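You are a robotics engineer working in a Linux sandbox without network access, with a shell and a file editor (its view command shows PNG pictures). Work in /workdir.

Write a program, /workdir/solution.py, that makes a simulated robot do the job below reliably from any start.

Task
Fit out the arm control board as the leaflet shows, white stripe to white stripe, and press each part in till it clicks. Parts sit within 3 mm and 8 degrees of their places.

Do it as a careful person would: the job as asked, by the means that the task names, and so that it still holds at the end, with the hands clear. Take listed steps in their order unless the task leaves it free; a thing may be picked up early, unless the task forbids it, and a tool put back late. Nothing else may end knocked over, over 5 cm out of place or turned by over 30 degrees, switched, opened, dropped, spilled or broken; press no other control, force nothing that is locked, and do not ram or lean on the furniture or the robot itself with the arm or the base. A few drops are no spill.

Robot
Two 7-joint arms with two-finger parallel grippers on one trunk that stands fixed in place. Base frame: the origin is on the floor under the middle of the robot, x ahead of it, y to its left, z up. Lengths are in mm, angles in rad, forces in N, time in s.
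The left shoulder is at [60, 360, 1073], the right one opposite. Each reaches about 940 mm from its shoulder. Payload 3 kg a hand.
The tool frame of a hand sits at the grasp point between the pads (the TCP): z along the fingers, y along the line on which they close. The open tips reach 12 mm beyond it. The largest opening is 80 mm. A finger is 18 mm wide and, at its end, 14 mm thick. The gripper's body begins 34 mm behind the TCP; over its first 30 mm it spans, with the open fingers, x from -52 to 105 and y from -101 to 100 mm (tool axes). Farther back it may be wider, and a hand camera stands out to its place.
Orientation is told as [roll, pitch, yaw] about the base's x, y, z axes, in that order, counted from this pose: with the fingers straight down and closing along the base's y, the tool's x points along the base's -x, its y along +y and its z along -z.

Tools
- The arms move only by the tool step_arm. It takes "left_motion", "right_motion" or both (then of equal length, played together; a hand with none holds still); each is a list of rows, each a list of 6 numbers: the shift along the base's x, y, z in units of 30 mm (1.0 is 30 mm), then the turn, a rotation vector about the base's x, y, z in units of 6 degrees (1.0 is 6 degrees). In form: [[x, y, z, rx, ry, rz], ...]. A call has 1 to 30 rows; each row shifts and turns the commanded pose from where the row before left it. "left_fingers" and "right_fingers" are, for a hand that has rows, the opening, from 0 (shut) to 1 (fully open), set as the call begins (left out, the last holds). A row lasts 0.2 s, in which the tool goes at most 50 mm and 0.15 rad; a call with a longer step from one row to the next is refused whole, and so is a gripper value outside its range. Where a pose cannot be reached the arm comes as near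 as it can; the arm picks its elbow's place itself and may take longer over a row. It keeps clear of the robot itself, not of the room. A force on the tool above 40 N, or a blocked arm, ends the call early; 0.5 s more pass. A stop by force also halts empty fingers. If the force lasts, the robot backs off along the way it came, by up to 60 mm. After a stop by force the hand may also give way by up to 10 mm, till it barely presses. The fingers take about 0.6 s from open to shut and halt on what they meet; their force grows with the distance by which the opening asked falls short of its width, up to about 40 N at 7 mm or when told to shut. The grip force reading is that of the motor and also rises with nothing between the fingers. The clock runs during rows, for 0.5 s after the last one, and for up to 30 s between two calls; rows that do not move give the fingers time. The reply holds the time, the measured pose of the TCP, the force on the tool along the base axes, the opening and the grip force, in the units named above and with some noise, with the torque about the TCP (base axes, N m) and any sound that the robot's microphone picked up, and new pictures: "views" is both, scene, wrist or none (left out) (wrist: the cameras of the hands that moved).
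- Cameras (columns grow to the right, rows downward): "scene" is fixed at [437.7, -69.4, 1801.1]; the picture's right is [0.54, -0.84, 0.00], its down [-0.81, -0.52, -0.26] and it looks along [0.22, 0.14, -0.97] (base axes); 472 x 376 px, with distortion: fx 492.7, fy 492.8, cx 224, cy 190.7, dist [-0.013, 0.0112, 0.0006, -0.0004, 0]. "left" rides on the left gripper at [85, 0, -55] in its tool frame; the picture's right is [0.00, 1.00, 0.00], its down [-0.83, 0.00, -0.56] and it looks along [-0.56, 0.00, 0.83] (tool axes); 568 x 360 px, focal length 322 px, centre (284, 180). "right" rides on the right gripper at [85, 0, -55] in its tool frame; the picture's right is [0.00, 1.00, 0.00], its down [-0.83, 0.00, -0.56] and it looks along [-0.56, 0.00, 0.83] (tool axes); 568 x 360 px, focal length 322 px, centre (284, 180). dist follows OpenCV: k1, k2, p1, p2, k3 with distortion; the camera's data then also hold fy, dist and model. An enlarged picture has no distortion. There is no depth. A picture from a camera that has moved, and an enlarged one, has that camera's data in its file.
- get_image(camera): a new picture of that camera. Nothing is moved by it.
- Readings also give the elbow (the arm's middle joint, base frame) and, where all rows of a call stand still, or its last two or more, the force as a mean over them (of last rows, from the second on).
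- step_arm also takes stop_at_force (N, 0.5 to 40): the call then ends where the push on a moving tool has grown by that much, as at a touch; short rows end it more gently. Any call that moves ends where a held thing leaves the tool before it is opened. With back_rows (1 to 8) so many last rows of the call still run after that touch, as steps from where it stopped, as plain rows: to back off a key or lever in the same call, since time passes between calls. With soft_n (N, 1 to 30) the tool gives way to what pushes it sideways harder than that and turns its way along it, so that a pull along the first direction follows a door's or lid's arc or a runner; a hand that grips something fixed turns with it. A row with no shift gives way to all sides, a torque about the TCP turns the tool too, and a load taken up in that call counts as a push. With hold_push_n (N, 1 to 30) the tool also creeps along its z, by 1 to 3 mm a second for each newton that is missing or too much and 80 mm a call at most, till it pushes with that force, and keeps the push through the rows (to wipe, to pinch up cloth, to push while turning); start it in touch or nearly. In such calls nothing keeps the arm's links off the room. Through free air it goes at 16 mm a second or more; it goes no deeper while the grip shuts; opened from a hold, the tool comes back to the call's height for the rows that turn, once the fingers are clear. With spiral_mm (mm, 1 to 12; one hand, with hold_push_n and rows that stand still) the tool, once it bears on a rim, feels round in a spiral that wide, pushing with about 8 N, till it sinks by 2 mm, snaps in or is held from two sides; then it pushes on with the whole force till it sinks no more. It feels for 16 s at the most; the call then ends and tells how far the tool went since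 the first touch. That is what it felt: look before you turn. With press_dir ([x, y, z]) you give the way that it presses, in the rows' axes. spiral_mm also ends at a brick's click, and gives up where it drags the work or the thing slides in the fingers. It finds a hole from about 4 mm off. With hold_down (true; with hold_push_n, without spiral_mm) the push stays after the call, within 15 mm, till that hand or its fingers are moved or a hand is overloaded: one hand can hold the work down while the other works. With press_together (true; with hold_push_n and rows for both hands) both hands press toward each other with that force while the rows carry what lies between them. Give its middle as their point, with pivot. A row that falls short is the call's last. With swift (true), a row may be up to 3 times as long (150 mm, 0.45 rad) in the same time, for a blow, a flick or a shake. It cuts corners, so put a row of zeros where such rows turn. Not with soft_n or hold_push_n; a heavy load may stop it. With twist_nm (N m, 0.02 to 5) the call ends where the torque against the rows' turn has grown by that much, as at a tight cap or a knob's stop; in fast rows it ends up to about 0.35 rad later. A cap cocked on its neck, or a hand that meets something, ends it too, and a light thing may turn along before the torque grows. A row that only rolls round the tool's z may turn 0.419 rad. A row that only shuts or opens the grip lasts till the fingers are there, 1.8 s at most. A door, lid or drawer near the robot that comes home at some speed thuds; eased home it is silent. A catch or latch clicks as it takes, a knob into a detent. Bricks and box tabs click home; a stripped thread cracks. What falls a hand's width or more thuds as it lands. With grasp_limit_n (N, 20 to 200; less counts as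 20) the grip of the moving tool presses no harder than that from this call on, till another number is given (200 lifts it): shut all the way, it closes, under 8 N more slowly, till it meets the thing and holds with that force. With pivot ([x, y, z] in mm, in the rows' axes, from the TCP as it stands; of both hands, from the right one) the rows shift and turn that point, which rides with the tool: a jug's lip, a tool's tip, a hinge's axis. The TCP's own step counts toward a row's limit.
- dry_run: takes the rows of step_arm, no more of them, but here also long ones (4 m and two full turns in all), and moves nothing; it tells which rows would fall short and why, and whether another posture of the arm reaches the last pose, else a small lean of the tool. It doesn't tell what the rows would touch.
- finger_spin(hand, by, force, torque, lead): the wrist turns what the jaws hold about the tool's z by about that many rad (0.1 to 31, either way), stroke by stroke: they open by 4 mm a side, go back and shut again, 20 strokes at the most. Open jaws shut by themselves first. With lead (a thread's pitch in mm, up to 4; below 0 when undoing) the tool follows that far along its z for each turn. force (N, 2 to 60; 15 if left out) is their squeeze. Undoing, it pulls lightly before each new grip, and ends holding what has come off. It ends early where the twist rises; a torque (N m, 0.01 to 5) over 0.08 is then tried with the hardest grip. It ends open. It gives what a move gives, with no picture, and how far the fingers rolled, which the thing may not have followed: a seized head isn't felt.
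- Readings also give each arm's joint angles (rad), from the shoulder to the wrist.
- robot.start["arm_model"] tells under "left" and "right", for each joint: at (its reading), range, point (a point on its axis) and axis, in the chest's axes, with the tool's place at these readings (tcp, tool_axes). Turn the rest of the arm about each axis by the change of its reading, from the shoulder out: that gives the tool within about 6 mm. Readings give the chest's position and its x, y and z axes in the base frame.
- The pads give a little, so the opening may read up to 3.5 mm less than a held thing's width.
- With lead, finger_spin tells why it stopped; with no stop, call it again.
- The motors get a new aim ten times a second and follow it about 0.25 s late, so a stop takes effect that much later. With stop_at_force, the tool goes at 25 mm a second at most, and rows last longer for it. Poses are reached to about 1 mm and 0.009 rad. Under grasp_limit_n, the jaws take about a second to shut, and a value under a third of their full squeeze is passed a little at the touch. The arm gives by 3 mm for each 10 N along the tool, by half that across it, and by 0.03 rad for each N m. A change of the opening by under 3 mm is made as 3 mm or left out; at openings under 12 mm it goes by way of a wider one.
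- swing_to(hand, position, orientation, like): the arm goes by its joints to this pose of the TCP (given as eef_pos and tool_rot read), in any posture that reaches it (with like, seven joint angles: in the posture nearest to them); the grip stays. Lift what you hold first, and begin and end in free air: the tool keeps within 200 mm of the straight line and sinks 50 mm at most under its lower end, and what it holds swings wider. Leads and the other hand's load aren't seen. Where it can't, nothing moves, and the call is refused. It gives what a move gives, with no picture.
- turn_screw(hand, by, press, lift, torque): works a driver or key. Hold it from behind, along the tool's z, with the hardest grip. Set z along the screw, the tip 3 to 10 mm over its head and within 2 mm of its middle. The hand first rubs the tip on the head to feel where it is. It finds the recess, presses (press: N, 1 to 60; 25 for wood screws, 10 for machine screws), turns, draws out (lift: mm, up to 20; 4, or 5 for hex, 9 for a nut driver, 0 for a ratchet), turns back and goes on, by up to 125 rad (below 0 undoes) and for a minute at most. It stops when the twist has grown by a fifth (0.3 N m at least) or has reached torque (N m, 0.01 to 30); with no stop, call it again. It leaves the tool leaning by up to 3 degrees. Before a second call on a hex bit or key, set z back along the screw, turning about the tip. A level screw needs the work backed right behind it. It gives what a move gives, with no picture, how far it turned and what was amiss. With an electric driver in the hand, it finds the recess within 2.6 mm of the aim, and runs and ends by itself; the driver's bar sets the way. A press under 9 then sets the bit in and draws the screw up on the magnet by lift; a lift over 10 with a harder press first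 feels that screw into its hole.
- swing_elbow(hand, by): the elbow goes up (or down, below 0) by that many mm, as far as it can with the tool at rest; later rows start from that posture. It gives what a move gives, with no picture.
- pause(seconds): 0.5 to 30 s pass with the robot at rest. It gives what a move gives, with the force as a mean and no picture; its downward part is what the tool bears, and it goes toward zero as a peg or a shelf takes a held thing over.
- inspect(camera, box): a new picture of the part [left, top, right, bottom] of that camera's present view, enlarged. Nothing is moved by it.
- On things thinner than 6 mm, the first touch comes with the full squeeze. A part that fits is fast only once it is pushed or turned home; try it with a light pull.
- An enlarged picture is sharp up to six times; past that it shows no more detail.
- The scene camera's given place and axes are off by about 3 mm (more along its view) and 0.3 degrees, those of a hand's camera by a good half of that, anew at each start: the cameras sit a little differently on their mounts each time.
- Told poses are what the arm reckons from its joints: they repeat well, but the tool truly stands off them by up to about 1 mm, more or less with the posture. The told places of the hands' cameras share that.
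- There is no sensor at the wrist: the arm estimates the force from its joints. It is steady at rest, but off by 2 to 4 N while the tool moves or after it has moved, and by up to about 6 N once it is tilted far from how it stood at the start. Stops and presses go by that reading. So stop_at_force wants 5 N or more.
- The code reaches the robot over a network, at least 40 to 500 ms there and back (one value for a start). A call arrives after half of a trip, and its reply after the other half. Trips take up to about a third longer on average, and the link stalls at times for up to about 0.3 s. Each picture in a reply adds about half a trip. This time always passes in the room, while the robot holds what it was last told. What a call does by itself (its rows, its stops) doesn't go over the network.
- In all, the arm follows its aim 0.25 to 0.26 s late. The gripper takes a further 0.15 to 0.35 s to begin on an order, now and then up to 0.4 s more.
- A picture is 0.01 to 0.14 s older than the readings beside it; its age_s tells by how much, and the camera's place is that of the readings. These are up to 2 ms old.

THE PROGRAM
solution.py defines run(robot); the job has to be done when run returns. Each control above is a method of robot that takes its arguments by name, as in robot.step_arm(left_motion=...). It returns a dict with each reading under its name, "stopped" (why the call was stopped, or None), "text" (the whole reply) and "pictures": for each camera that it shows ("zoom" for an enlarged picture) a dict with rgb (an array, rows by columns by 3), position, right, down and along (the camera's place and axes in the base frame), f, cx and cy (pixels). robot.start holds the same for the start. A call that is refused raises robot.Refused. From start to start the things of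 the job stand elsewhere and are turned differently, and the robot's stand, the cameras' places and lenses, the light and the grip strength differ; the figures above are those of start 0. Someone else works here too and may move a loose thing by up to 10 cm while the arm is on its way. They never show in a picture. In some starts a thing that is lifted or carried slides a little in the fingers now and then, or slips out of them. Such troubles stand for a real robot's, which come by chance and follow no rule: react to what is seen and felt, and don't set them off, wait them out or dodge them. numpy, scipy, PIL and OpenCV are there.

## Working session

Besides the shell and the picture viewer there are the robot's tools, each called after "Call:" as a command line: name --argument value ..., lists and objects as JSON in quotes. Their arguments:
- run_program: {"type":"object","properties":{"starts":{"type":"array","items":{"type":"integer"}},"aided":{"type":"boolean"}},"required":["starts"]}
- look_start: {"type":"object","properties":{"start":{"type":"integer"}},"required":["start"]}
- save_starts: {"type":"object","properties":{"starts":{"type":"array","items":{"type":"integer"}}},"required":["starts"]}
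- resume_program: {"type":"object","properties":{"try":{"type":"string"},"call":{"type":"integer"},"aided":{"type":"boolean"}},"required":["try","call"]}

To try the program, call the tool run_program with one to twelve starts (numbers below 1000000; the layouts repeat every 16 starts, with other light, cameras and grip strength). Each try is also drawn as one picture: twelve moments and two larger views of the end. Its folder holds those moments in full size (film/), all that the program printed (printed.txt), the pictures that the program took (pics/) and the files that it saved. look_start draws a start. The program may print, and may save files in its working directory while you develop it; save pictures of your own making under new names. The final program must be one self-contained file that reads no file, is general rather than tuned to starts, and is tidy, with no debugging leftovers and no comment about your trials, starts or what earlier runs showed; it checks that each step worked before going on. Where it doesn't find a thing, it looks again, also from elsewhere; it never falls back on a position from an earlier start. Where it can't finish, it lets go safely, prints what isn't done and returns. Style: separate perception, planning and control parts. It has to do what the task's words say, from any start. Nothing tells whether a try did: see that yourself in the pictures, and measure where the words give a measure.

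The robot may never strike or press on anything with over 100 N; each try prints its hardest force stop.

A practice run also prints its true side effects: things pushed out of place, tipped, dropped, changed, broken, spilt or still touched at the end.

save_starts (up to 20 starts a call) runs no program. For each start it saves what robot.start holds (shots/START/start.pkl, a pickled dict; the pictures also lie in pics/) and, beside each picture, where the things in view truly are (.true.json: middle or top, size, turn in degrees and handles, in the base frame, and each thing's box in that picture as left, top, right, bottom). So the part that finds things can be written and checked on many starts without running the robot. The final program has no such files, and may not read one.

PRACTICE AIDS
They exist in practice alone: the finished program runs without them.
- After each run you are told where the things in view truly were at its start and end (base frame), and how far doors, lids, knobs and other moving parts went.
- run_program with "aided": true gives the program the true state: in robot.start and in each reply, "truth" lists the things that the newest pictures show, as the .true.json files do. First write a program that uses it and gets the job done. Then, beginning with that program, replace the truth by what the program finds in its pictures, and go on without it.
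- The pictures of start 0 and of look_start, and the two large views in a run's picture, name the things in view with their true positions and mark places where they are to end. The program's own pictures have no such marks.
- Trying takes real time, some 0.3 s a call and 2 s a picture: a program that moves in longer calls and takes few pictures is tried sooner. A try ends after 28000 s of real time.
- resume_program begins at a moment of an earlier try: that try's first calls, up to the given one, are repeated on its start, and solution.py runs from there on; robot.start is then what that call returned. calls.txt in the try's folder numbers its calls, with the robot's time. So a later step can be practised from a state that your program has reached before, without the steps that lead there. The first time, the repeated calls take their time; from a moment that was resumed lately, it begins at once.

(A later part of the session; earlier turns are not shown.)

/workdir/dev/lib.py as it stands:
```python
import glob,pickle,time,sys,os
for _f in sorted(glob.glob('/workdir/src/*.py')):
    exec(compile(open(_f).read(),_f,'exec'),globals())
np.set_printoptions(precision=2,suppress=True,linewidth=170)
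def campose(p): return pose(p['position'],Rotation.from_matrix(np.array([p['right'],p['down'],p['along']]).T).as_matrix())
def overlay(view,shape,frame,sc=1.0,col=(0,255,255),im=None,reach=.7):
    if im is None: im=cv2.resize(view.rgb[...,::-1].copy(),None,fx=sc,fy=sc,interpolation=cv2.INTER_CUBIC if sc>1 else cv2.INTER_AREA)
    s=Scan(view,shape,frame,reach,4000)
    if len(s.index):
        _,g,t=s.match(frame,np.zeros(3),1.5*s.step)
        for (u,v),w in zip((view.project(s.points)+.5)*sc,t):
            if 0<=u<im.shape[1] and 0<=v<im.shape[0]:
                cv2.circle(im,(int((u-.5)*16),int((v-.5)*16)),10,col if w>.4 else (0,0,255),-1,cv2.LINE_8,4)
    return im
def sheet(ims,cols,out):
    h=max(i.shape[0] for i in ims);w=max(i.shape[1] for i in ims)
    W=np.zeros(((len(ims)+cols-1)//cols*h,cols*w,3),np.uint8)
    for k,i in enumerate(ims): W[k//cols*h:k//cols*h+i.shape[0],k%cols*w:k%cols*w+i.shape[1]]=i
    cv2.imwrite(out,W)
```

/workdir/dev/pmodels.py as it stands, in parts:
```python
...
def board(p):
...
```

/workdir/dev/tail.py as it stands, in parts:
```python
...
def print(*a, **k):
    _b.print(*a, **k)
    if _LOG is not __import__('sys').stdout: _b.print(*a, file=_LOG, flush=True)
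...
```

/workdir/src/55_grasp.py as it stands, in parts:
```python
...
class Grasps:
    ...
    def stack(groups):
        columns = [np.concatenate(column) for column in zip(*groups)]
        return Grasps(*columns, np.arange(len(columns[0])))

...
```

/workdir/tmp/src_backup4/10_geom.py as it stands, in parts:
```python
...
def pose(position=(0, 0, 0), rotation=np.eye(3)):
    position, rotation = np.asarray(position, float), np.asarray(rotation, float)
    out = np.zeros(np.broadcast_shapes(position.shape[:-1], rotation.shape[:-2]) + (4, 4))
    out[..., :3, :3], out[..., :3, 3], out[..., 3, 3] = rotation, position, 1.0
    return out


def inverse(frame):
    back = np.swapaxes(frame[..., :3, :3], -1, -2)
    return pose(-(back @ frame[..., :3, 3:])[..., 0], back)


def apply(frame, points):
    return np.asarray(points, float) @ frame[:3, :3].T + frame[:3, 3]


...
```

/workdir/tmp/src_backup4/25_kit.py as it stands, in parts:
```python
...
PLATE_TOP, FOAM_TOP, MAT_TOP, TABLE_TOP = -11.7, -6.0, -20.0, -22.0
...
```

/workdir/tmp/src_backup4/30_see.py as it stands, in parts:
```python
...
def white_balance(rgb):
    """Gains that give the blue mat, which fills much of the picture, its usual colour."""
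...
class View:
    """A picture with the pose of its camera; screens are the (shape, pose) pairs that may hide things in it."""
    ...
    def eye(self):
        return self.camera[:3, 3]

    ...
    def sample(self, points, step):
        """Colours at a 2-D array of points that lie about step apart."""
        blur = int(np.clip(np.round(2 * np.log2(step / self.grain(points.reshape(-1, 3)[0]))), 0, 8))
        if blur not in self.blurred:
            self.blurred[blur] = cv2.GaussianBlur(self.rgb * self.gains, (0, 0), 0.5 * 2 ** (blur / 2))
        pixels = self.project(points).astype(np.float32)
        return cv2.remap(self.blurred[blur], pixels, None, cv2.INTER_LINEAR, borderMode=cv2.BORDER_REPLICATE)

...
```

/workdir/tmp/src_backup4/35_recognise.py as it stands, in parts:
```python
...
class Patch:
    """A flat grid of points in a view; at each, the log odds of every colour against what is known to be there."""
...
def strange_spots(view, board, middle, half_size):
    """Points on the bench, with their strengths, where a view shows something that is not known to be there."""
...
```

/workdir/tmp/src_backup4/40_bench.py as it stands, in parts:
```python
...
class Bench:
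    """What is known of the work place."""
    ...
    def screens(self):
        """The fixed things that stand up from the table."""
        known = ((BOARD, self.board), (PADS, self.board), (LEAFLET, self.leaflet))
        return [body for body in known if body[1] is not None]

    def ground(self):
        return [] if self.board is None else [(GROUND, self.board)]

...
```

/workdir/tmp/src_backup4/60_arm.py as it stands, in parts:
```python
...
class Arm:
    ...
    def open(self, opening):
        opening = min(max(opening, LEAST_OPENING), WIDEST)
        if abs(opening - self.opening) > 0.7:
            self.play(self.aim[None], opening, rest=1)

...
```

Call:
run_program --starts '[64,65,66,67,68,69,70,71]' --aided false

```text
start 64: the program ran to its end; ended at 675 s after 547 calls; force stops 0; side effects: none; picture: runs/030_start64/film.png
truly, at the start (base frame, mm): stepper driver middle [587.0, 150.0, 750.0], turned -78.0 degrees; motor plug middle [506.0, 241.0, 747.0], turned -32.0 degrees; stepper driver middle [474.0, 180.0, 750.0], turned -15.0 degrees; motor plug middle [823.0, 209.0, 747.0], turned -44.0 degrees; stepper driver middle [797.0, 148.0, 750.0], turned 91.0 degrees; motor plug middle [671.0, 308.0, 747.0], turned -6.0 degrees; stepper driver middle [584.0, 332.0, 750.0], turned -111.0 degrees; motor plug middle [482.0, 74.0, 747.0], turned -88.0 degrees; arming plug middle [833.0, -234.0, 747.0], turned -102.0 degrees; blade fuse middle [566.0, 84.0, 744.0], turned -167.0 degrees; blade fuse middle [550.0, -71.0, 744.0], turned 11.0 degrees; plug-in relay middle [507.0, 35.0, 754.0], turned -89.0 degrees; plug-in relay middle [531.0, 135.0, 750.0], turned 137.0 degrees; processor module middle [498.0,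 -70.0, 750.0], turned -78.0 degrees; network module middle [609.0, -256.0, 750.0], turned 99.0 degrees; cooling fan middle [490.0, 330.0, 762.0], turned 156.0 degrees
truly, at the end (base frame, mm): stepper driver middle [587.0, 150.0, 750.0], turned -78.0 degrees; motor plug middle [749.0, 73.0, 773.0], turned -90.0 degrees; stepper driver middle [474.0, 180.0, 750.0], turned -15.0 degrees; motor plug middle [749.0, 33.0, 773.0], turned -90.0 degrees; stepper driver middle [797.0, 148.0, 750.0], turned 91.0 degrees; motor plug middle [749.0, 113.0, 773.0], turned -90.0 degrees; stepper driver middle [584.0, 332.0, 750.0], turned -111.0 degrees; motor plug middle [732.0, 119.0, 767.0], turned -88.0 degrees; arming plug middle [833.0, -234.0, 747.0], turned -102.0 degrees; blade fuse middle [566.0, 84.0, 744.0], turned -167.0 degrees; blade fuse middle [550.0, -71.0, 744.0], turned 11.0 degrees; plug-in relay middle [507.0, 35.0, 754.0], turned -89.0 degrees; plug-in relay middle [531.0, 135.0, 750.0], turned 137.0 degrees; processor module middle [498.0, -70.0, 750.0], turned -78.0 degrees; network module middle [609.0, -256.0, 750.0], turned 99.0 degrees; cooling fan middle [490.0, 330.0, 762.0], turned 156.0 degrees
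motor plug at (54, 78) on the board: the arm was stopped on its way
motor plug at (54, 78) on the board: the motor plug slipped from the fingers
motor plug at (54, -42) on the board: no such part was found
motor plug at (54, -42) on the board: no such part was found
Not done: motor plug at (54, -42) on the board
Not done: purple stepper driver at (14, 78) on the board
Not done: purple stepper driver at (14, 38) on the board
Not done: red stepper driver at (14, -2) on the board
Not done: purple stepper driver at (14, -42) on the board
Not done: processor module at (-40, 78) on the board
Not done: network module at (-44, 33) on the board
Not done: relay at (-44, -12) on the board
Not done: relay at (-44, -52) on the board
Not done: 10 A fuse at (20, -84) on the board
Not done: 15 A fuse at (-12, -84) on the board
Not done: fan at (14, 18) on the board
Not done: arming plug at (54, -84) on the board

start 65: the program ran to its end; ended at 1697 s after 1036 calls; force stops 0; side effects: none; picture: runs/030_start65/film.png
truly, at the start (base frame, mm): stepper driver middle [567.0, 124.0, 750.0], turned -144.0 degrees; motor plug middle [809.0, 308.0, 747.0], turned -37.0 degrees; stepper driver middle [504.0, 220.0, 750.0], turned 26.0 degrees; motor plug middle [508.0, 312.0, 747.0], turned 39.0 degrees; stepper driver middle [798.0, 148.0, 753.0], turned 15.0 degrees; motor plug middle [584.0, -38.0, 747.0], turned -139.0 degrees; stepper driver middle [513.0, -50.0, 750.0], turned -168.0 degrees; motor plug middle [762.0, 326.0, 747.0], turned 13.0 degrees; arming plug middle [703.0, -252.0, 747.0], turned -127.0 degrees; blade fuse middle [616.0, -237.0, 744.0], turned -170.0 degrees; blade fuse middle [614.0, 62.0, 752.0], turned 7.0 degrees;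 plug-in relay middle [767.0, -262.0, 750.0], turned 162.0 degrees; plug-in relay middle [781.0, -30.0, 758.0], turned -149.0 degrees; processor module middle [491.0, 132.0, 750.0], turned -62.0 degrees; network module middle [723.0, 171.0, 752.0], turned -82.0 degrees; cooling fan middle [672.0, 327.0, 763.0], turned 164.0 degrees
truly, at the end (base frame, mm): stepper driver middle [709.0, 113.0, 774.0], turned -90.0 degrees; motor plug middle [749.0, 73.0, 773.0], turned -90.0 degrees; motor plug middle [749.0, 113.0, 773.0], turned -90.0 degrees; motor plug middle [749.0, -6.0, 773.0], turned -90.0 degrees; stepper driver middle [709.0, -7.0, 774.0], turned -90.0 degrees; motor plug middle [749.0, 33.0, 773.0], turned -90.0 degrees; arming plug middle [749.0, -49.0, 778.0], turned -90.0 degrees; blade fuse middle [715.0, -49.0, 772.0], turned 90.0 degrees; blade fuse middle [683.0, -49.0, 772.0], turned 90.0 degrees; plug-in relay middle [651.0, 23.0, 773.0], turned 90.0 degrees; plug-in relay middle [651.0, -17.0, 773.0], turned -90.0 degrees; processor module middle [655.0, 113.0, 770.0], turned -90.0 degrees; network module middle [651.0, 68.0, 770.0], turned -90.0 degrees; cooling fan middle [709.0, 53.0, 783.0], turned 90.0 degrees; rover wheel middle [536.0, 596.0, 778.0], turned -180.0 degrees; orange roller middle [590.0, -692.0, 759.0], turned 0.0 degrees

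start 66: the program ran to its end; ended at 2037 s after 1047 calls; force stops 0; side effects: none; picture: runs/030_start66/film.png
truly, at the start (base frame, mm): stepper driver middle [400.0, 222.0, 750.0], turned -10.0 degrees; motor plug middle [617.0, 373.0, 745.0], turned -175.0 degrees; stepper driver middle [504.0, 318.0, 750.0], turned -82.0 degrees; motor plug middle [393.0, 303.0, 747.0], turned -174.0 degrees; stepper driver middle [662.0, 171.0, 752.0], turned 94.0 degrees; motor plug middle [382.0, 77.0, 747.0], turned -128.0 degrees; stepper driver middle [568.0, 329.0, 750.0], turned -19.0 degrees; motor plug middle [642.0, 308.0, 747.0], turned 4.0 degrees; arming plug middle [587.0, -95.0, 751.0], turned 47.0 degrees; blade fuse middle [476.0, 105.0, 744.0], turned -73.0 degrees; blade fuse middle [396.0, -199.0, 744.0], turned 32.0 degrees; plug-in relay middle [570.0, -244.0, 750.0], turned 32.0 degrees; plug-in relay middle [509.0, 4.0, 758.0], turned 99.0 degrees; processor module middle [720.0, -16.0, 750.0], turned -154.0 degrees; network module middle [466.0, -63.0, 750.0], turned 43.0 degrees; cooling fan middle [375.0, -102.0, 762.0], turned -120.0 degrees
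truly, at the end (base frame, mm): motor plug middle [649.0, 74.0, 773.0], turned -90.0 degrees; stepper driver middle [609.0, -7.0, 774.0], turned -90.0 degrees; motor plug middle [649.0, -6.0, 773.0], turned -90.0 degrees; motor plug middle [649.0, 114.0, 773.0], turned -90.0 degrees; stepper driver middle [609.0, 113.0, 774.0], turned -90.0 degrees; motor plug middle [649.0, 34.0, 773.0], turned -90.0 degrees; arming plug middle [649.0, -49.0, 778.0], turned -90.0 degrees; blade fuse middle [615.0, -48.0, 772.0], turned 90.0 degrees; blade fuse middle [583.0, -49.0, 772.0], turned 90.0 degrees; plug-in relay middle [551.0, 23.0, 773.0], turned 90.0 degrees; plug-in relay middle [551.0, -17.0, 774.0], turned 90.0 degrees; processor module middle [555.0, 113.0, 770.0], turned -90.0 degrees; network module middle [551.0, 68.0, 771.0], turned -90.0 degrees; cooling fan middle [609.0, 53.0, 783.0], turned -90.0 degrees; rover chassis middle [588.0, 755.0, 793.0], turned -90.0 degrees; lower carrier middle [606.0, -645.0, 801.0], turned -90.0 degrees

start 67: the program ran to its end; ended at 1593 s after 1018 calls; force stops 0; side effects: none; picture: runs/030_start67/film.png
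truly, at the start (base frame, mm): stepper driver middle [377.0, -58.0, 750.0], turned 107.0 degrees; motor plug middle [596.0, 164.0, 751.0], turned 0.0 degrees; stepper driver middle [442.0, -26.0, 753.0], turned -170.0 degrees; motor plug middle [460.0, 68.0, 755.0], turned -180.0 degrees; stepper driver middle [327.0, 145.0, 750.0], turned 173.0 degrees; motor plug middle [651.0, 326.0, 747.0], turned -55.0 degrees; stepper driver middle [604.0, 316.0, 750.0], turned -103.0 degrees; motor plug middle [397.0, 311.0, 747.0], turned 33.0 degrees; arming plug middle [348.0, -187.0, 747.0], turned -25.0 degrees; blade fuse middle [524.0, -85.0, 752.0], turned 152.0 degrees; blade fuse middle [422.0, 19.0, 744.0], turned -51.0 degrees; plug-in relay middle [574.0, -96.0, 754.0], turned 148.0 degrees; plug-in relay middle [397.0, 108.0, 750.0], turned -52.0 degrees; processor module middle [590.0, -267.0, 750.0], turned -170.0 degrees; network module middle [477.0, -264.0, 750.0], turned -118.0 degrees; cooling fan middle [467.0, 138.0, 766.0], turned -118.0 degrees
truly, at the end (base frame, mm): stepper driver middle [559.0, 113.0, 774.0], turned -90.0 degrees; motor plug middle [599.0, 113.0, 773.0], turned -90.0 degrees; motor plug middle [599.0, -6.0, 773.0], turned -90.0 degrees; motor plug middle [599.0, 73.0, 773.0], turned -90.0 degrees; stepper driver middle [559.0, -7.0, 774.0], turned -90.0 degrees; motor plug middle [599.0, 34.0, 773.0], turned -90.0 degrees; arming plug middle [599.0, -49.0, 778.0], turned -90.0 degrees; blade fuse middle [565.0, -49.0, 772.0], turned 90.0 degrees; blade fuse middle [533.0, -49.0, 772.0], turned 90.0 degrees; plug-in relay middle [501.0, -17.0, 773.0], turned -90.0 degrees; plug-in relay middle [501.0, 23.0, 773.0], turned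 90.0 degrees; processor module middle [505.0, 113.0, 771.0], turned -89.0 degrees; network module middle [501.0, 68.0, 770.0], turned -91.0 degrees; cooling fan middle [559.0, 53.0, 783.0], turned -90.0 degrees; lower carrier middle [556.0, -645.0, 801.0], turned -90.0 degrees; range finder middle [542.0, 580.0, 774.0], turned -90.0 degrees

start 68: the program ran to its end; ended at 2055 s after 1142 calls; force stops 0; side effects: none; picture: runs/030_start68/film.png
truly, at the start (base frame, mm): stepper driver middle [748.0, 14.0, 750.0], turned 36.0 degrees; motor plug middle [771.0, 120.0, 747.0], turned -106.0 degrees; stepper driver middle [558.0, -56.0, 756.0], turned 23.0 degrees; motor plug middle [726.0, 112.0, 752.0], turned -24.0 degrees; stepper driver middle [542.0, -101.0, 750.0], turned 153.0 degrees; motor plug middle [735.0, 264.0, 747.0], turned 142.0 degrees; stepper driver middle [428.0, -59.0, 750.0], turned -147.0 degrees; motor plug middle [535.0, 28.0, 747.0], turned -95.0 degrees; arming plug middle [753.0, -125.0, 747.0], turned -20.0 degrees; blade fuse middle [510.0, -130.0, 744.0], turned -78.0 degrees; blade fuse middle [437.0, -255.0, 744.0], turned 79.0 degrees; plug-in relay middle [472.0, -128.0, 750.0], turned 161.0 degrees; plug-in relay middle [728.0, -71.0, 758.0], turned -80.0 degrees; processor module middle [629.0, -322.0, 749.0], turned -31.0 degrees; network module middle [589.0, 120.0, 752.0], turned 75.0 degrees; cooling fan middle [446.0, 88.0, 762.0], turned 167.0 degrees
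truly, at the end (base frame, mm): stepper driver middle [659.0, -57.0, 774.0], turned -90.0 degrees; motor plug middle [699.0, 23.0, 773.0], turned -90.0 degrees; motor plug middle [699.0, -57.0, 773.0], turned -90.0 degrees; motor plug middle [699.0, -17.0, 773.0], turned -90.0 degrees; stepper driver middle [659.0, 63.0, 774.0], turned -90.0 degrees; motor plug middle [699.0, 63.0, 773.0], turned -90.0 degrees; arming plug middle [700.0, -99.0, 778.0], turned -90.0 degrees; blade fuse middle [665.0, -99.0, 772.0], turned 90.0 degrees; blade fuse middle [633.0, -99.0, 772.0], turned 90.0 degrees; plug-in relay middle [601.0, -27.0, 773.0], turned 90.0 degrees; plug-in relay middle [601.0, -67.0, 774.0], turned -90.0 degrees; processor module middle [605.0, 63.0, 771.0], turned -90.0 degrees; network module middle [601.0, 18.0, 771.0], turned -90.0 degrees; cooling fan middle [659.0, 3.0, 783.0], turned -90.0 degrees; orange roller middle [540.0, -742.0, 759.0], turned 0.0 degrees; blue roller middle [540.0, -648.0, 759.0], turned 0.0 degrees
motor plug at (54, -2) on the board: the arm was stopped on its way
motor plug at (54, -2) on the board: the motor plug slipped from the fingers

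start 69: the program ran to its end; ended at 1753 s after 1063 calls; force stops 0; side effects: none; picture: runs/030_start69/film.png
truly, at the start (base frame, mm): stepper driver middle [750.0, 391.0, 749.0], turned 146.0 degrees; motor plug middle [638.0, 361.0, 747.0], turned -156.0 degrees; stepper driver middle [575.0, 14.0, 750.0], turned -160.0 degrees; motor plug middle [839.0, 337.0, 746.0], turned 11.0 degrees; stepper driver middle [576.0, 176.0, 750.0], turned -178.0 degrees; motor plug middle [478.0, 121.0, 747.0], turned -28.0 degrees; stepper driver middle [482.0, 198.0, 750.0], turned 81.0 degrees; motor plug middle [486.0, 346.0, 747.0], turned 125.0 degrees; arming plug middle [788.0, 11.0, 752.0], turned 154.0 degrees; blade fuse middle [544.0, -30.0, 744.0], turned -154.0 degrees; blade fuse middle [476.0, -90.0, 744.0], turned -41.0 degrees; plug-in relay middle [792.0, 206.0, 752.0], turned -64.0 degrees; plug-in relay middle [704.0, -202.0, 750.0], turned 162.0 degrees; processor module middle [512.0, -167.0, 754.0], turned 137.0 degrees; network module middle [654.0, -188.0, 753.0], turned -13.0 degrees; cooling fan middle [535.0, 85.0, 770.0], turned -90.0 degrees
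truly, at the end (base frame, mm): stepper driver middle [709.0, 43.0, 774.0], turned -90.0 degrees; motor plug middle [749.0, 84.0, 773.0], turned -90.0 degrees; motor plug middle [749.0, 123.0, 773.0], turned -90.0 degrees; motor plug middle [749.0, 43.0, 773.0], turned -90.0 degrees; stepper driver middle [709.0, 163.0, 774.0], turned -90.0 degrees; motor plug middle [749.0, 163.0, 773.0], turned -90.0 degrees; arming plug middle [749.0, 2.0, 778.0], turned -90.0 degrees; blade fuse middle [715.0, 1.0, 772.0], turned 90.0 degrees; blade fuse middle [683.0, 2.0, 772.0], turned 90.0 degrees; plug-in relay middle [651.0, 33.0, 774.0], turned 90.0 degrees; plug-in relay middle [651.0, 73.0, 773.0], turned 90.0 degrees; processor module middle [655.0, 163.0, 770.0], turned -90.0 degrees; network module middle [651.0, 118.0, 770.0], turned -90.0 degrees; cooling fan middle [709.0, 103.0, 783.0], turned -90.0 degrees; rover wheel middle [536.0, 646.0, 778.0], turned -180.0 degrees; orange roller middle [590.0, -686.0, 759.0], turned 0.0 degrees

start 70: the program ran to its end; ended at 2027 s after 1061 calls; force stops 1, the hardest at 40 N; side effects: none; picture: runs/030_start70/film.png
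truly, at the start (base frame, mm): stepper driver middle [697.0, 311.0, 750.0], turned -108.0 degrees; motor plug middle [546.0, 333.0, 747.0], turned -109.0 degrees; stepper driver middle [378.0, 304.0, 750.0], turned -119.0 degrees; motor plug middle [399.0, 247.0, 747.0], turned -65.0 degrees; stepper driver middle [501.0, 9.0, 754.0], turned 165.0 degrees; motor plug middle [465.0, -61.0, 747.0], turned 100.0 degrees; stepper driver middle [636.0, 340.0, 749.0], turned 33.0 degrees; motor plug middle [465.0, 129.0, 747.0], turned -160.0 degrees; arming plug middle [601.0, -95.0, 752.0], turned -98.0 degrees; blade fuse middle [706.0, 36.0, 744.0], turned -68.0 degrees; blade fuse middle [421.0, 143.0, 744.0], turned -45.0 degrees; plug-in relay middle [527.0, -93.0, 756.0], turned 19.0 degrees; plug-in relay middle [692.0, -244.0, 750.0], turned 24.0 degrees; processor module middle [479.0, -261.0, 750.0], turned -167.0 degrees; network module middle [401.0, -10.0, 750.0], turned 92.0 degrees; cooling fan middle [679.0, 158.0, 763.0], turned -18.0 degrees
truly, at the end (base frame, mm): stepper driver middle [609.0, 113.0, 774.0], turned -90.0 degrees; motor plug middle [649.0, 33.0, 773.0], turned -90.0 degrees; stepper driver middle [609.0, -7.0, 774.0], turned -90.0 degrees; motor plug middle [649.0, -7.0, 773.0], turned -90.0 degrees; motor plug middle [649.0, 113.0, 773.0], turned -90.0 degrees; motor plug middle [649.0, 73.0, 773.0], turned -90.0 degrees; arming plug middle [649.0, -49.0, 778.0], turned -90.0 degrees; blade fuse middle [615.0, -49.0, 772.0], turned -90.0 degrees; blade fuse middle [583.0, -49.0, 772.0], turned 90.0 degrees; plug-in relay middle [551.0, 23.0, 773.0], turned 90.0 degrees; plug-in relay middle [551.0, -17.0, 774.0], turned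 90.0 degrees; processor module middle [555.0, 113.0, 770.0], turned -90.0 degrees; network module middle [551.0, 68.0, 770.0], turned -91.0 degrees; cooling fan middle [609.0, 53.0, 783.0], turned -90.0 degrees; rover chassis middle [588.0, 755.0, 793.0], turned -90.0 degrees; lower carrier middle [606.0, -645.0, 801.0], turned -90.0 degrees

start 71: the program ran to its end; ended at 1783 s after 1076 calls; force stops 0; side effects: none; picture: runs/030_start71/film.png
truly, at the start (base frame, mm): stepper driver middle [655.0, 215.0, 754.0], turned 88.0 degrees; motor plug middle [768.0, 345.0, 747.0], turned -64.0 degrees; stepper driver middle [452.0, 262.0, 750.0], turned -61.0 degrees; motor plug middle [524.0, 129.0, 747.0], turned 7.0 degrees; stepper driver middle [452.0, 185.0, 750.0], turned 76.0 degrees; motor plug middle [700.0, 217.0, 750.0], turned 180.0 degrees; stepper driver middle [597.0, 393.0, 748.0], turned 71.0 degrees; motor plug middle [561.0, 74.0, 755.0], turned -13.0 degrees; arming plug middle [588.0, -45.0, 751.0], turned -19.0 degrees; blade fuse middle [473.0, -197.0, 744.0], turned -157.0 degrees; blade fuse middle [764.0, 90.0, 744.0], turned -118.0 degrees; plug-in relay middle [542.0, 175.0, 751.0], turned 148.0 degrees; plug-in relay middle [687.0, -218.0, 749.0], turned 104.0 degrees; processor module middle [483.0, -21.0, 750.0], turned -93.0 degrees; network module middle [456.0, 32.0, 752.0], turned -169.0 degrees; cooling fan middle [432.0, -72.0, 762.0], turned 1.0 degrees
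truly, at the end (base frame, mm): stepper driver middle [659.0, 123.0, 774.0], turned -90.0 degrees; motor plug middle [699.0, 123.0, 773.0], turned -90.0 degrees; stepper driver middle [659.0, 163.0, 774.0], turned -90.0 degrees; stepper driver middle [659.0, 83.0, 774.0], turned -90.0 degrees; motor plug middle [699.0, 164.0, 773.0], turned -90.0 degrees; stepper driver middle [659.0, 43.0, 774.0], turned -90.0 degrees; motor plug middle [699.0, 43.0, 773.0], turned -90.0 degrees; arming plug middle [699.0, 1.0, 778.0], turned -90.0 degrees; blade fuse middle [665.0, 1.0, 772.0], turned 90.0 degrees; blade fuse middle [633.0, 1.0, 772.0], turned 90.0 degrees; plug-in relay middle [601.0, 73.0, 774.0], turned 90.0 degrees; plug-in relay middle [601.0, 33.0, 774.0], turned -91.0 degrees; processor module middle [605.0, 163.0, 770.0], turned -90.0 degrees; network module middle [601.0, 118.0, 771.0], turned -90.0 degrees; cooling fan middle [659.0, 103.0, 783.0], turned 90.0 degrees; orange roller middle [540.0, -686.0, 759.0], turned 0.0 degrees
```

```bash
cd /workdir/runs/030_start64; ls | head; ls pics | wc -l; ls pics | sed -n 1,400p | grep png | tr '\n' ' ' | head -c 3000; echo; grep -n "stop" calls.txt | grep -v stop_at | head; sed -n 195,260p calls.txt | cut -c1-200
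```

```text
calls.txt
film
film.png
pics
printed.txt
solution.py
428
000_left.png 000_right.png 000_scene.png 005_right.png 006_zoom.png 008_zoom.png 011_right.png 014_right.png 020_left.png 021_zoom.png 022_zoom.png 026_left.png 029_left.png 033_left.png 036_zoom.png 037_zoom.png 038_zoom.png 039_zoom.png 040_zoom.png 041_zoom.png 045_zoom.png 049_zoom.png 053_zoom.png 056_zoom.png 060_zoom.png 064_zoom.png 067_zoom.png 071_zoom.png 074_zoom.png 078_zoom.png 081_zoom.png 085_zoom.png 088_zoom.png 092_zoom.png 095_zoom.png 099_zoom.png 102_zoom.png 106_zoom.png 109_zoom.png 113_zoom.png 117_zoom.png 120_zoom.png 124_zoom.png 127_zoom.png 131_zoom.png 132_zoom.png 133_zoom.png 134_zoom.png 135_zoom.png 136_zoom.png 139_zoom.png 142_zoom.png 146_zoom.png 149_zoom.png 153_zoom.png 156_zoom.png 160_zoom.png 163_zoom.png 169_zoom.png 173_zoom.png 178_zoom.png 186_zoom.png 193_zoom.png 194_zoom.png 215_zoom.png 216_zoom.png 217_zoom.png 218_zoom.png 222_zoom.png 223_zoom.png 224_zoom.png 225_zoom.png 226_zoom.png 227_zoom.png 230_zoom.png 231_zoom.png 232_zoom.png 233_zoom.png 234_zoom.png 235_zoom.png 238_zoom.png 239_zoom.png 240_zoom.png 241_zoom.png 242_zoom.png 243_zoom.png 247_zoom.png 250_zoom.png 253_zoom.png 254_zoom.png 255_zoom.png 256_zoom.png 257_zoom.png 258_zoom.png 261_zoom.png 262_zoom.png 263_zoom.png 264_zoom.png 265_zoom.png 266_zoom.png 270_zoom.png 271_zoom.png 272_zoom.png 273_zoom.png 274_zoom.png 275_zoom.png 279_zoom.png 286_zoom.png 292_zoom.png 293_zoom.png 308_zoom.png 309_zoom.png 316_zoom.png 317_zoom.png 332_zoom.png 339_zoom.png 345_zoom.png 352_zoom.png 353_zoom.png 370_zoom.png 371_zoom.png 378_zoom.png 379_zoom.png 393_zoom.png 401_zoom.png 409_zoom.png 415_zoom.png 419_zoom.png 422_zoom.png 429_zoom.png 438_zoom.png 444_zoom.png 445_zoom.png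 459_zoom.png 460_zoom.png 467_zoom.png 468_zoom.png 482_zoom.png 485_zoom.png 486_zoom.png 487_zoom.png 488_zoom.png 489_zoom.png 490_zoom.png 493_zoom.png 494_zoom.png 495_zoom.png 496_zoom.png 497_zoom.png 498_zoom.png 501_zoom.png 502_zoom.png 503_zoom.png 504_zoom.png 505_zoom.png 506_zoom.png 509_zoom.png 513_zoom.png 516_zoom.png 517_zoom.png 518_zoom.png 519_zoom.png 520_zoom.png 521_zoom.png 524_zoom.png 525_zoom.png 526_zoom.png 527_zoom.png 528_zoom.png 529_zoom.png 532_zoom.png 533_zoom.png 534_zoom.png 535_zoom.png 536_zoom.png 537_zoom.png 540_zoom.png 541_zoom.png 542_zoom.png 543_zoom.png 544_zoom.png 545_zoom.png 548_zoom.png 549_zoom.png 550_zoom.png 551_zoom.png 552_zoom.png 553_zoom.png 556_zoom.png 557_zoom.png 558_zoom.png 559_zoom.png 560_zoom.png 561_zoom.png 565_zoom.png 568_zoom.png 571_zoom.png 572_zoom.png 573_zoom.png 574_zoom.png 
195 240.1 s inspect
196 240.2 s inspect
197 240.6 s inspect
198 241.7 s dry_run
199 244.4 s step_arm
200 244.5 s inspect
201 244.6 s inspect
202 244.7 s inspect
203 244.8 s inspect
204 245.0 s inspect
205 245.1 s inspect
206 246.1 s dry_run
207 249.4 s step_arm
208 249.5 s inspect
209 249.7 s inspect
210 249.8 s inspect
211 249.9 s inspect
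212 250.1 s inspect
213 250.2 s inspect
214 251.4 s dry_run
215 254.1 s step_arm
216 254.2 s inspect
217 254.4 s dry_run
218 257.2 s step_arm
219 257.3 s inspect
220 258.6 s dry_run
221 262.0 s step_arm
222 262.1 s inspect
223 262.2 s inspect
224 262.3 s inspect
225 262.5 s inspect
226 262.6 s inspect
227 262.7 s inspect
228 263.6 s dry_run
229 266.1 s step_arm
230 266.2 s inspect
231 266.3 s inspect
232 266.4 s inspect
233 266.6 s inspect
234 266.7 s inspect
235 266.8 s inspect
236 267.9 s dry_run
237 270.1 s step_arm
238 270.1 s inspect
239 270.3 s inspect
240 270.4 s inspect
241 270.5 s inspect
242 270.7 s inspect
243 270.8 s inspect
244 275.9 s step_arm
245 276.0 s dry_run
246 279.0 s step_arm
247 279.1 s inspect
248 280.4 s step_arm
249 281.4 s step_arm
250 284.9 s step_arm
251 286.3 s step_arm
252 289.0 s step_arm
253 289.1 s inspect
254 289.9 s dry_run
255 292.3 s step_arm
256 293.5 s step_arm
257 293.6 s dry_run
258 298.0 s step_arm
259 298.1 s inspect
260 298.2 s inspect
```

View /workdir/runs/030_start64/film.png

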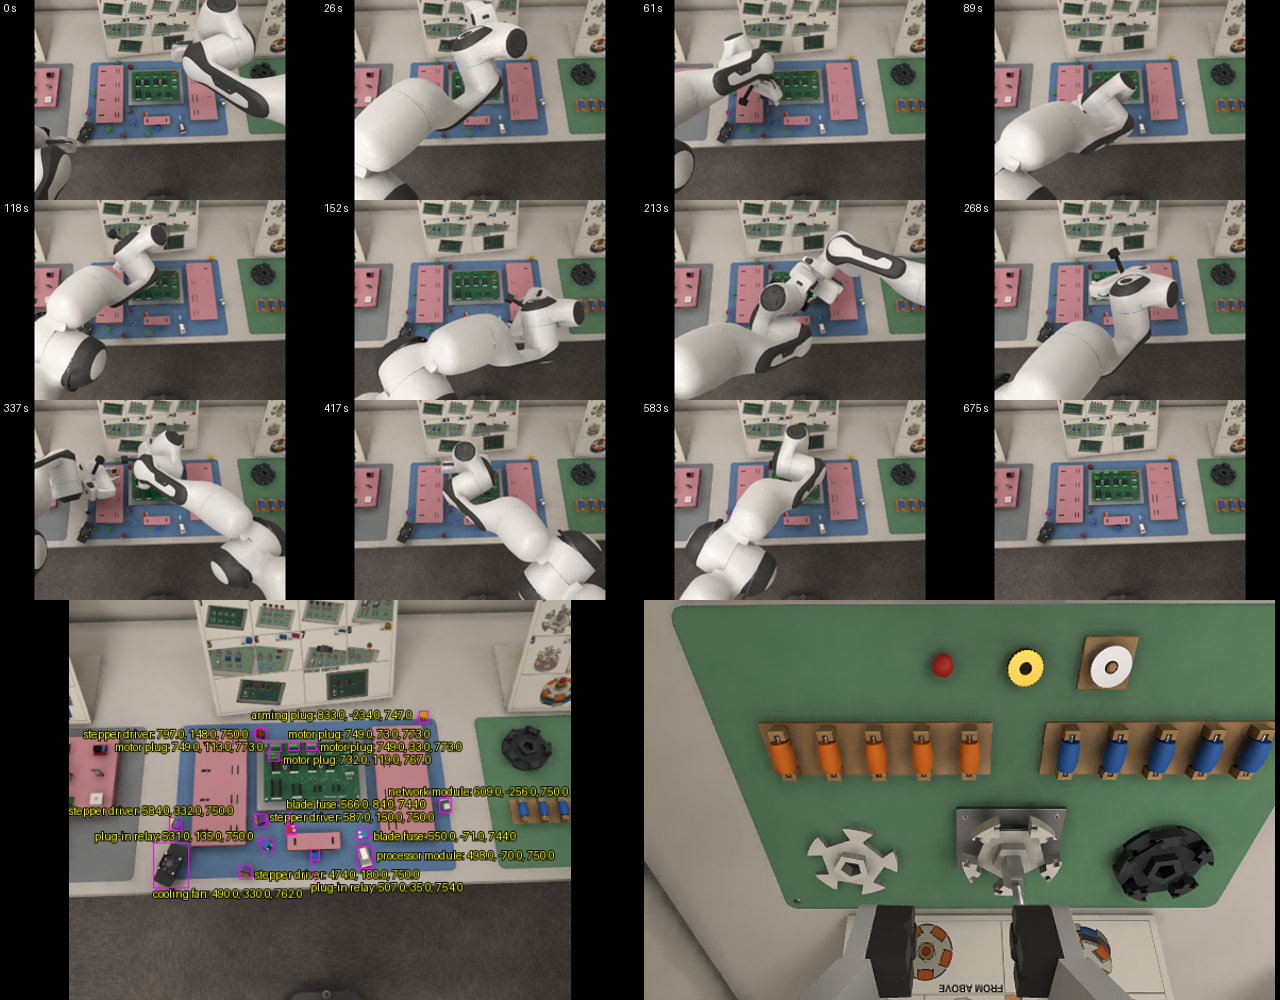

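```bash
cd /workdir/runs/030_start64/pics; python - <<'E'
import cv2, numpy as np
ims=[cv2.imread(f'{n:03d}_zoom.png') for n in (215,216,217,218,222,223,224,225,226)]
print([i.shape for i in ims])
cv2.imwrite('/workdir/tmp/v.png',np.vstack([np.hstack(ims[i:i+3]) for i in (0,3,6)]))
E
ls | grep json | head -3; cat 215_zoom.json
```

```text
[(360, 568, 3), (360, 568, 3), (360, 568, 3), (360, 568, 3), (360, 568, 3), (360, 568, 3), (360, 568, 3), (360, 568, 3), (360, 568, 3)]
000_left.json
000_right.json
000_scene.json
{"position": [747.2, 109.9, 1128.8], "right": [0.8711, -0.4912, 0.0012], "down": [-0.4912, -0.8711, 0.0014], "along": [0.0004, -0.0018, -1.0], "f": 777.7, "cx": 338.4, "cy": -9.7, "age_s": 0.05}
```

View /workdir/tmp/v.png

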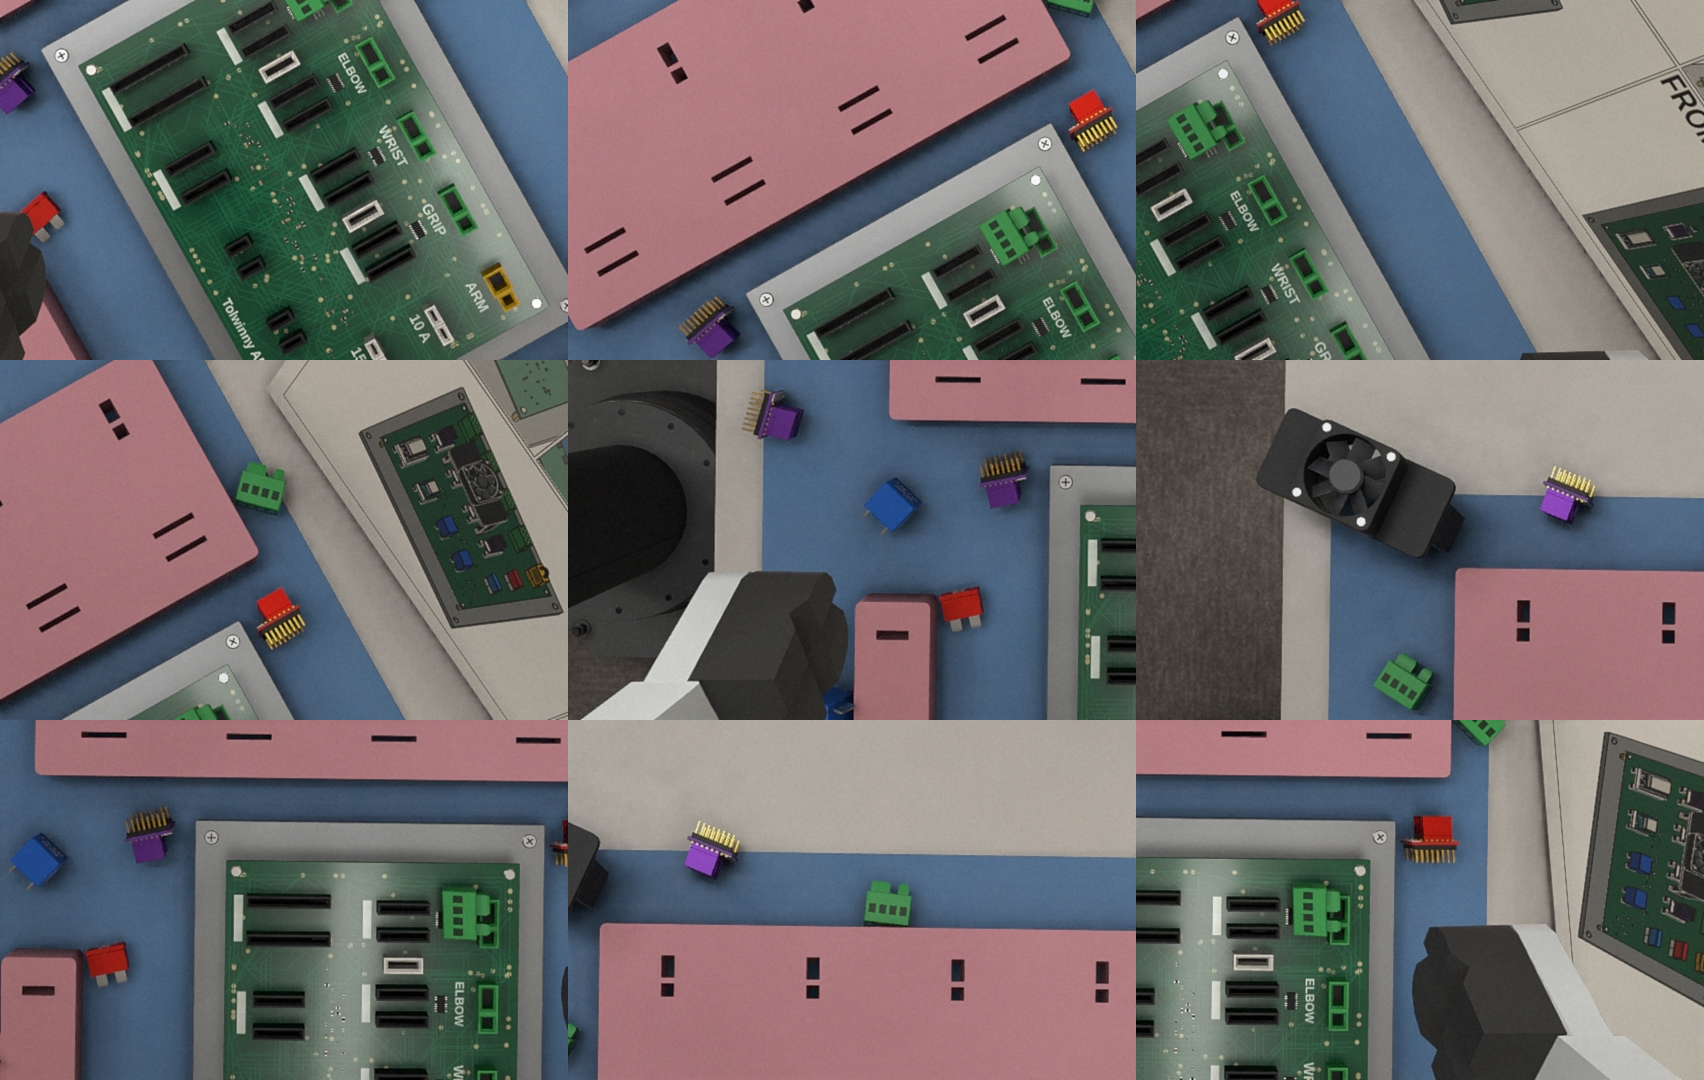

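```bash
cd /workdir/dev; export OPENBLAS_NUM_THREADS=1; cat > x6.py <<'E'
from lib import *
import json
D='/workdir/runs/030_start64/pics/'
def load(n):
    f=glob.glob(D+f'{n:03d}_*.png')[0]; p=json.load(open(f[:-3]+'json')); p['rgb']=cv2.imread(f)[...,::-1].copy(); return p
b=Bench(); b.board=pose((695,35,761.6))
g=white_balance(load(20)['rgb']); print(g)
ims=[]
for n in (215,216,217,224,226,223):
    p=load(n); v=View(p,campose(p),g,b.screens(),b.ground())
    c=v.eye+(752-v.eye[2])/ (v.camera[:3,:3]@np.r_[(v.size/2-v.centre)/v.focal,1])[2]*(v.camera[:3,:3]@np.r_[(v.size/2-v.centre)/v.focal,1])
    m=apply(inverse(b.board),c)[:2]
    P=Patch(v,b.board@pose((*m,MAT_TOP+11)),(110,130),1.2)
    rgb=(v.sample(P.points,1.2)/g).clip(0,255).astype(np.uint8)[...,::-1]
    row=[rgb]
    for k in (GREEN,BLACK,TEAL,SILVER):
        o=P.odds[...,k]; row.append(np.stack([(o>1.7)*255,(o>0.7)*255,(o*100).clip(0,255)],-1).astype(np.uint8))
    ims+=[cv2.resize(r,None,fx=1.5,fy=1.5,interpolation=cv2.INTER_NEAREST) for r in row]
    print(n,[(round(float(s),2),q.round()) for s,q in strange_spots(v,b.board,m,(110,130))])
sheet(ims,5,'/workdir/tmp/v.png')
E
python x6.py
```

```text
[0.88 0.92 0.96]
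215 [(0.72, array([568.,  86., 751.])), (0.66, array([587., 145., 751.]))]
216 [(0.64, array([790., 143., 751.])), (0.87, array([584., 149., 751.]))]
217 [(0.74, array([793., 142., 751.]))]
224 [(0.77, array([565.,  85., 751.])), (0.18, array([539., 134., 751.])), (0.86, array([584., 147., 751.]))]
226 [(1.0, array([805.,  71., 751.])), (0.86, array([795., 146., 751.])), (0.49, array([820., 198., 751.]))]
223 [(0.9, array([505., 238., 751.])), (0.99, array([504., 317., 751.])), (0.84, array([581., 328., 751.])), (0.53, array([460., 342., 750.]))]
```

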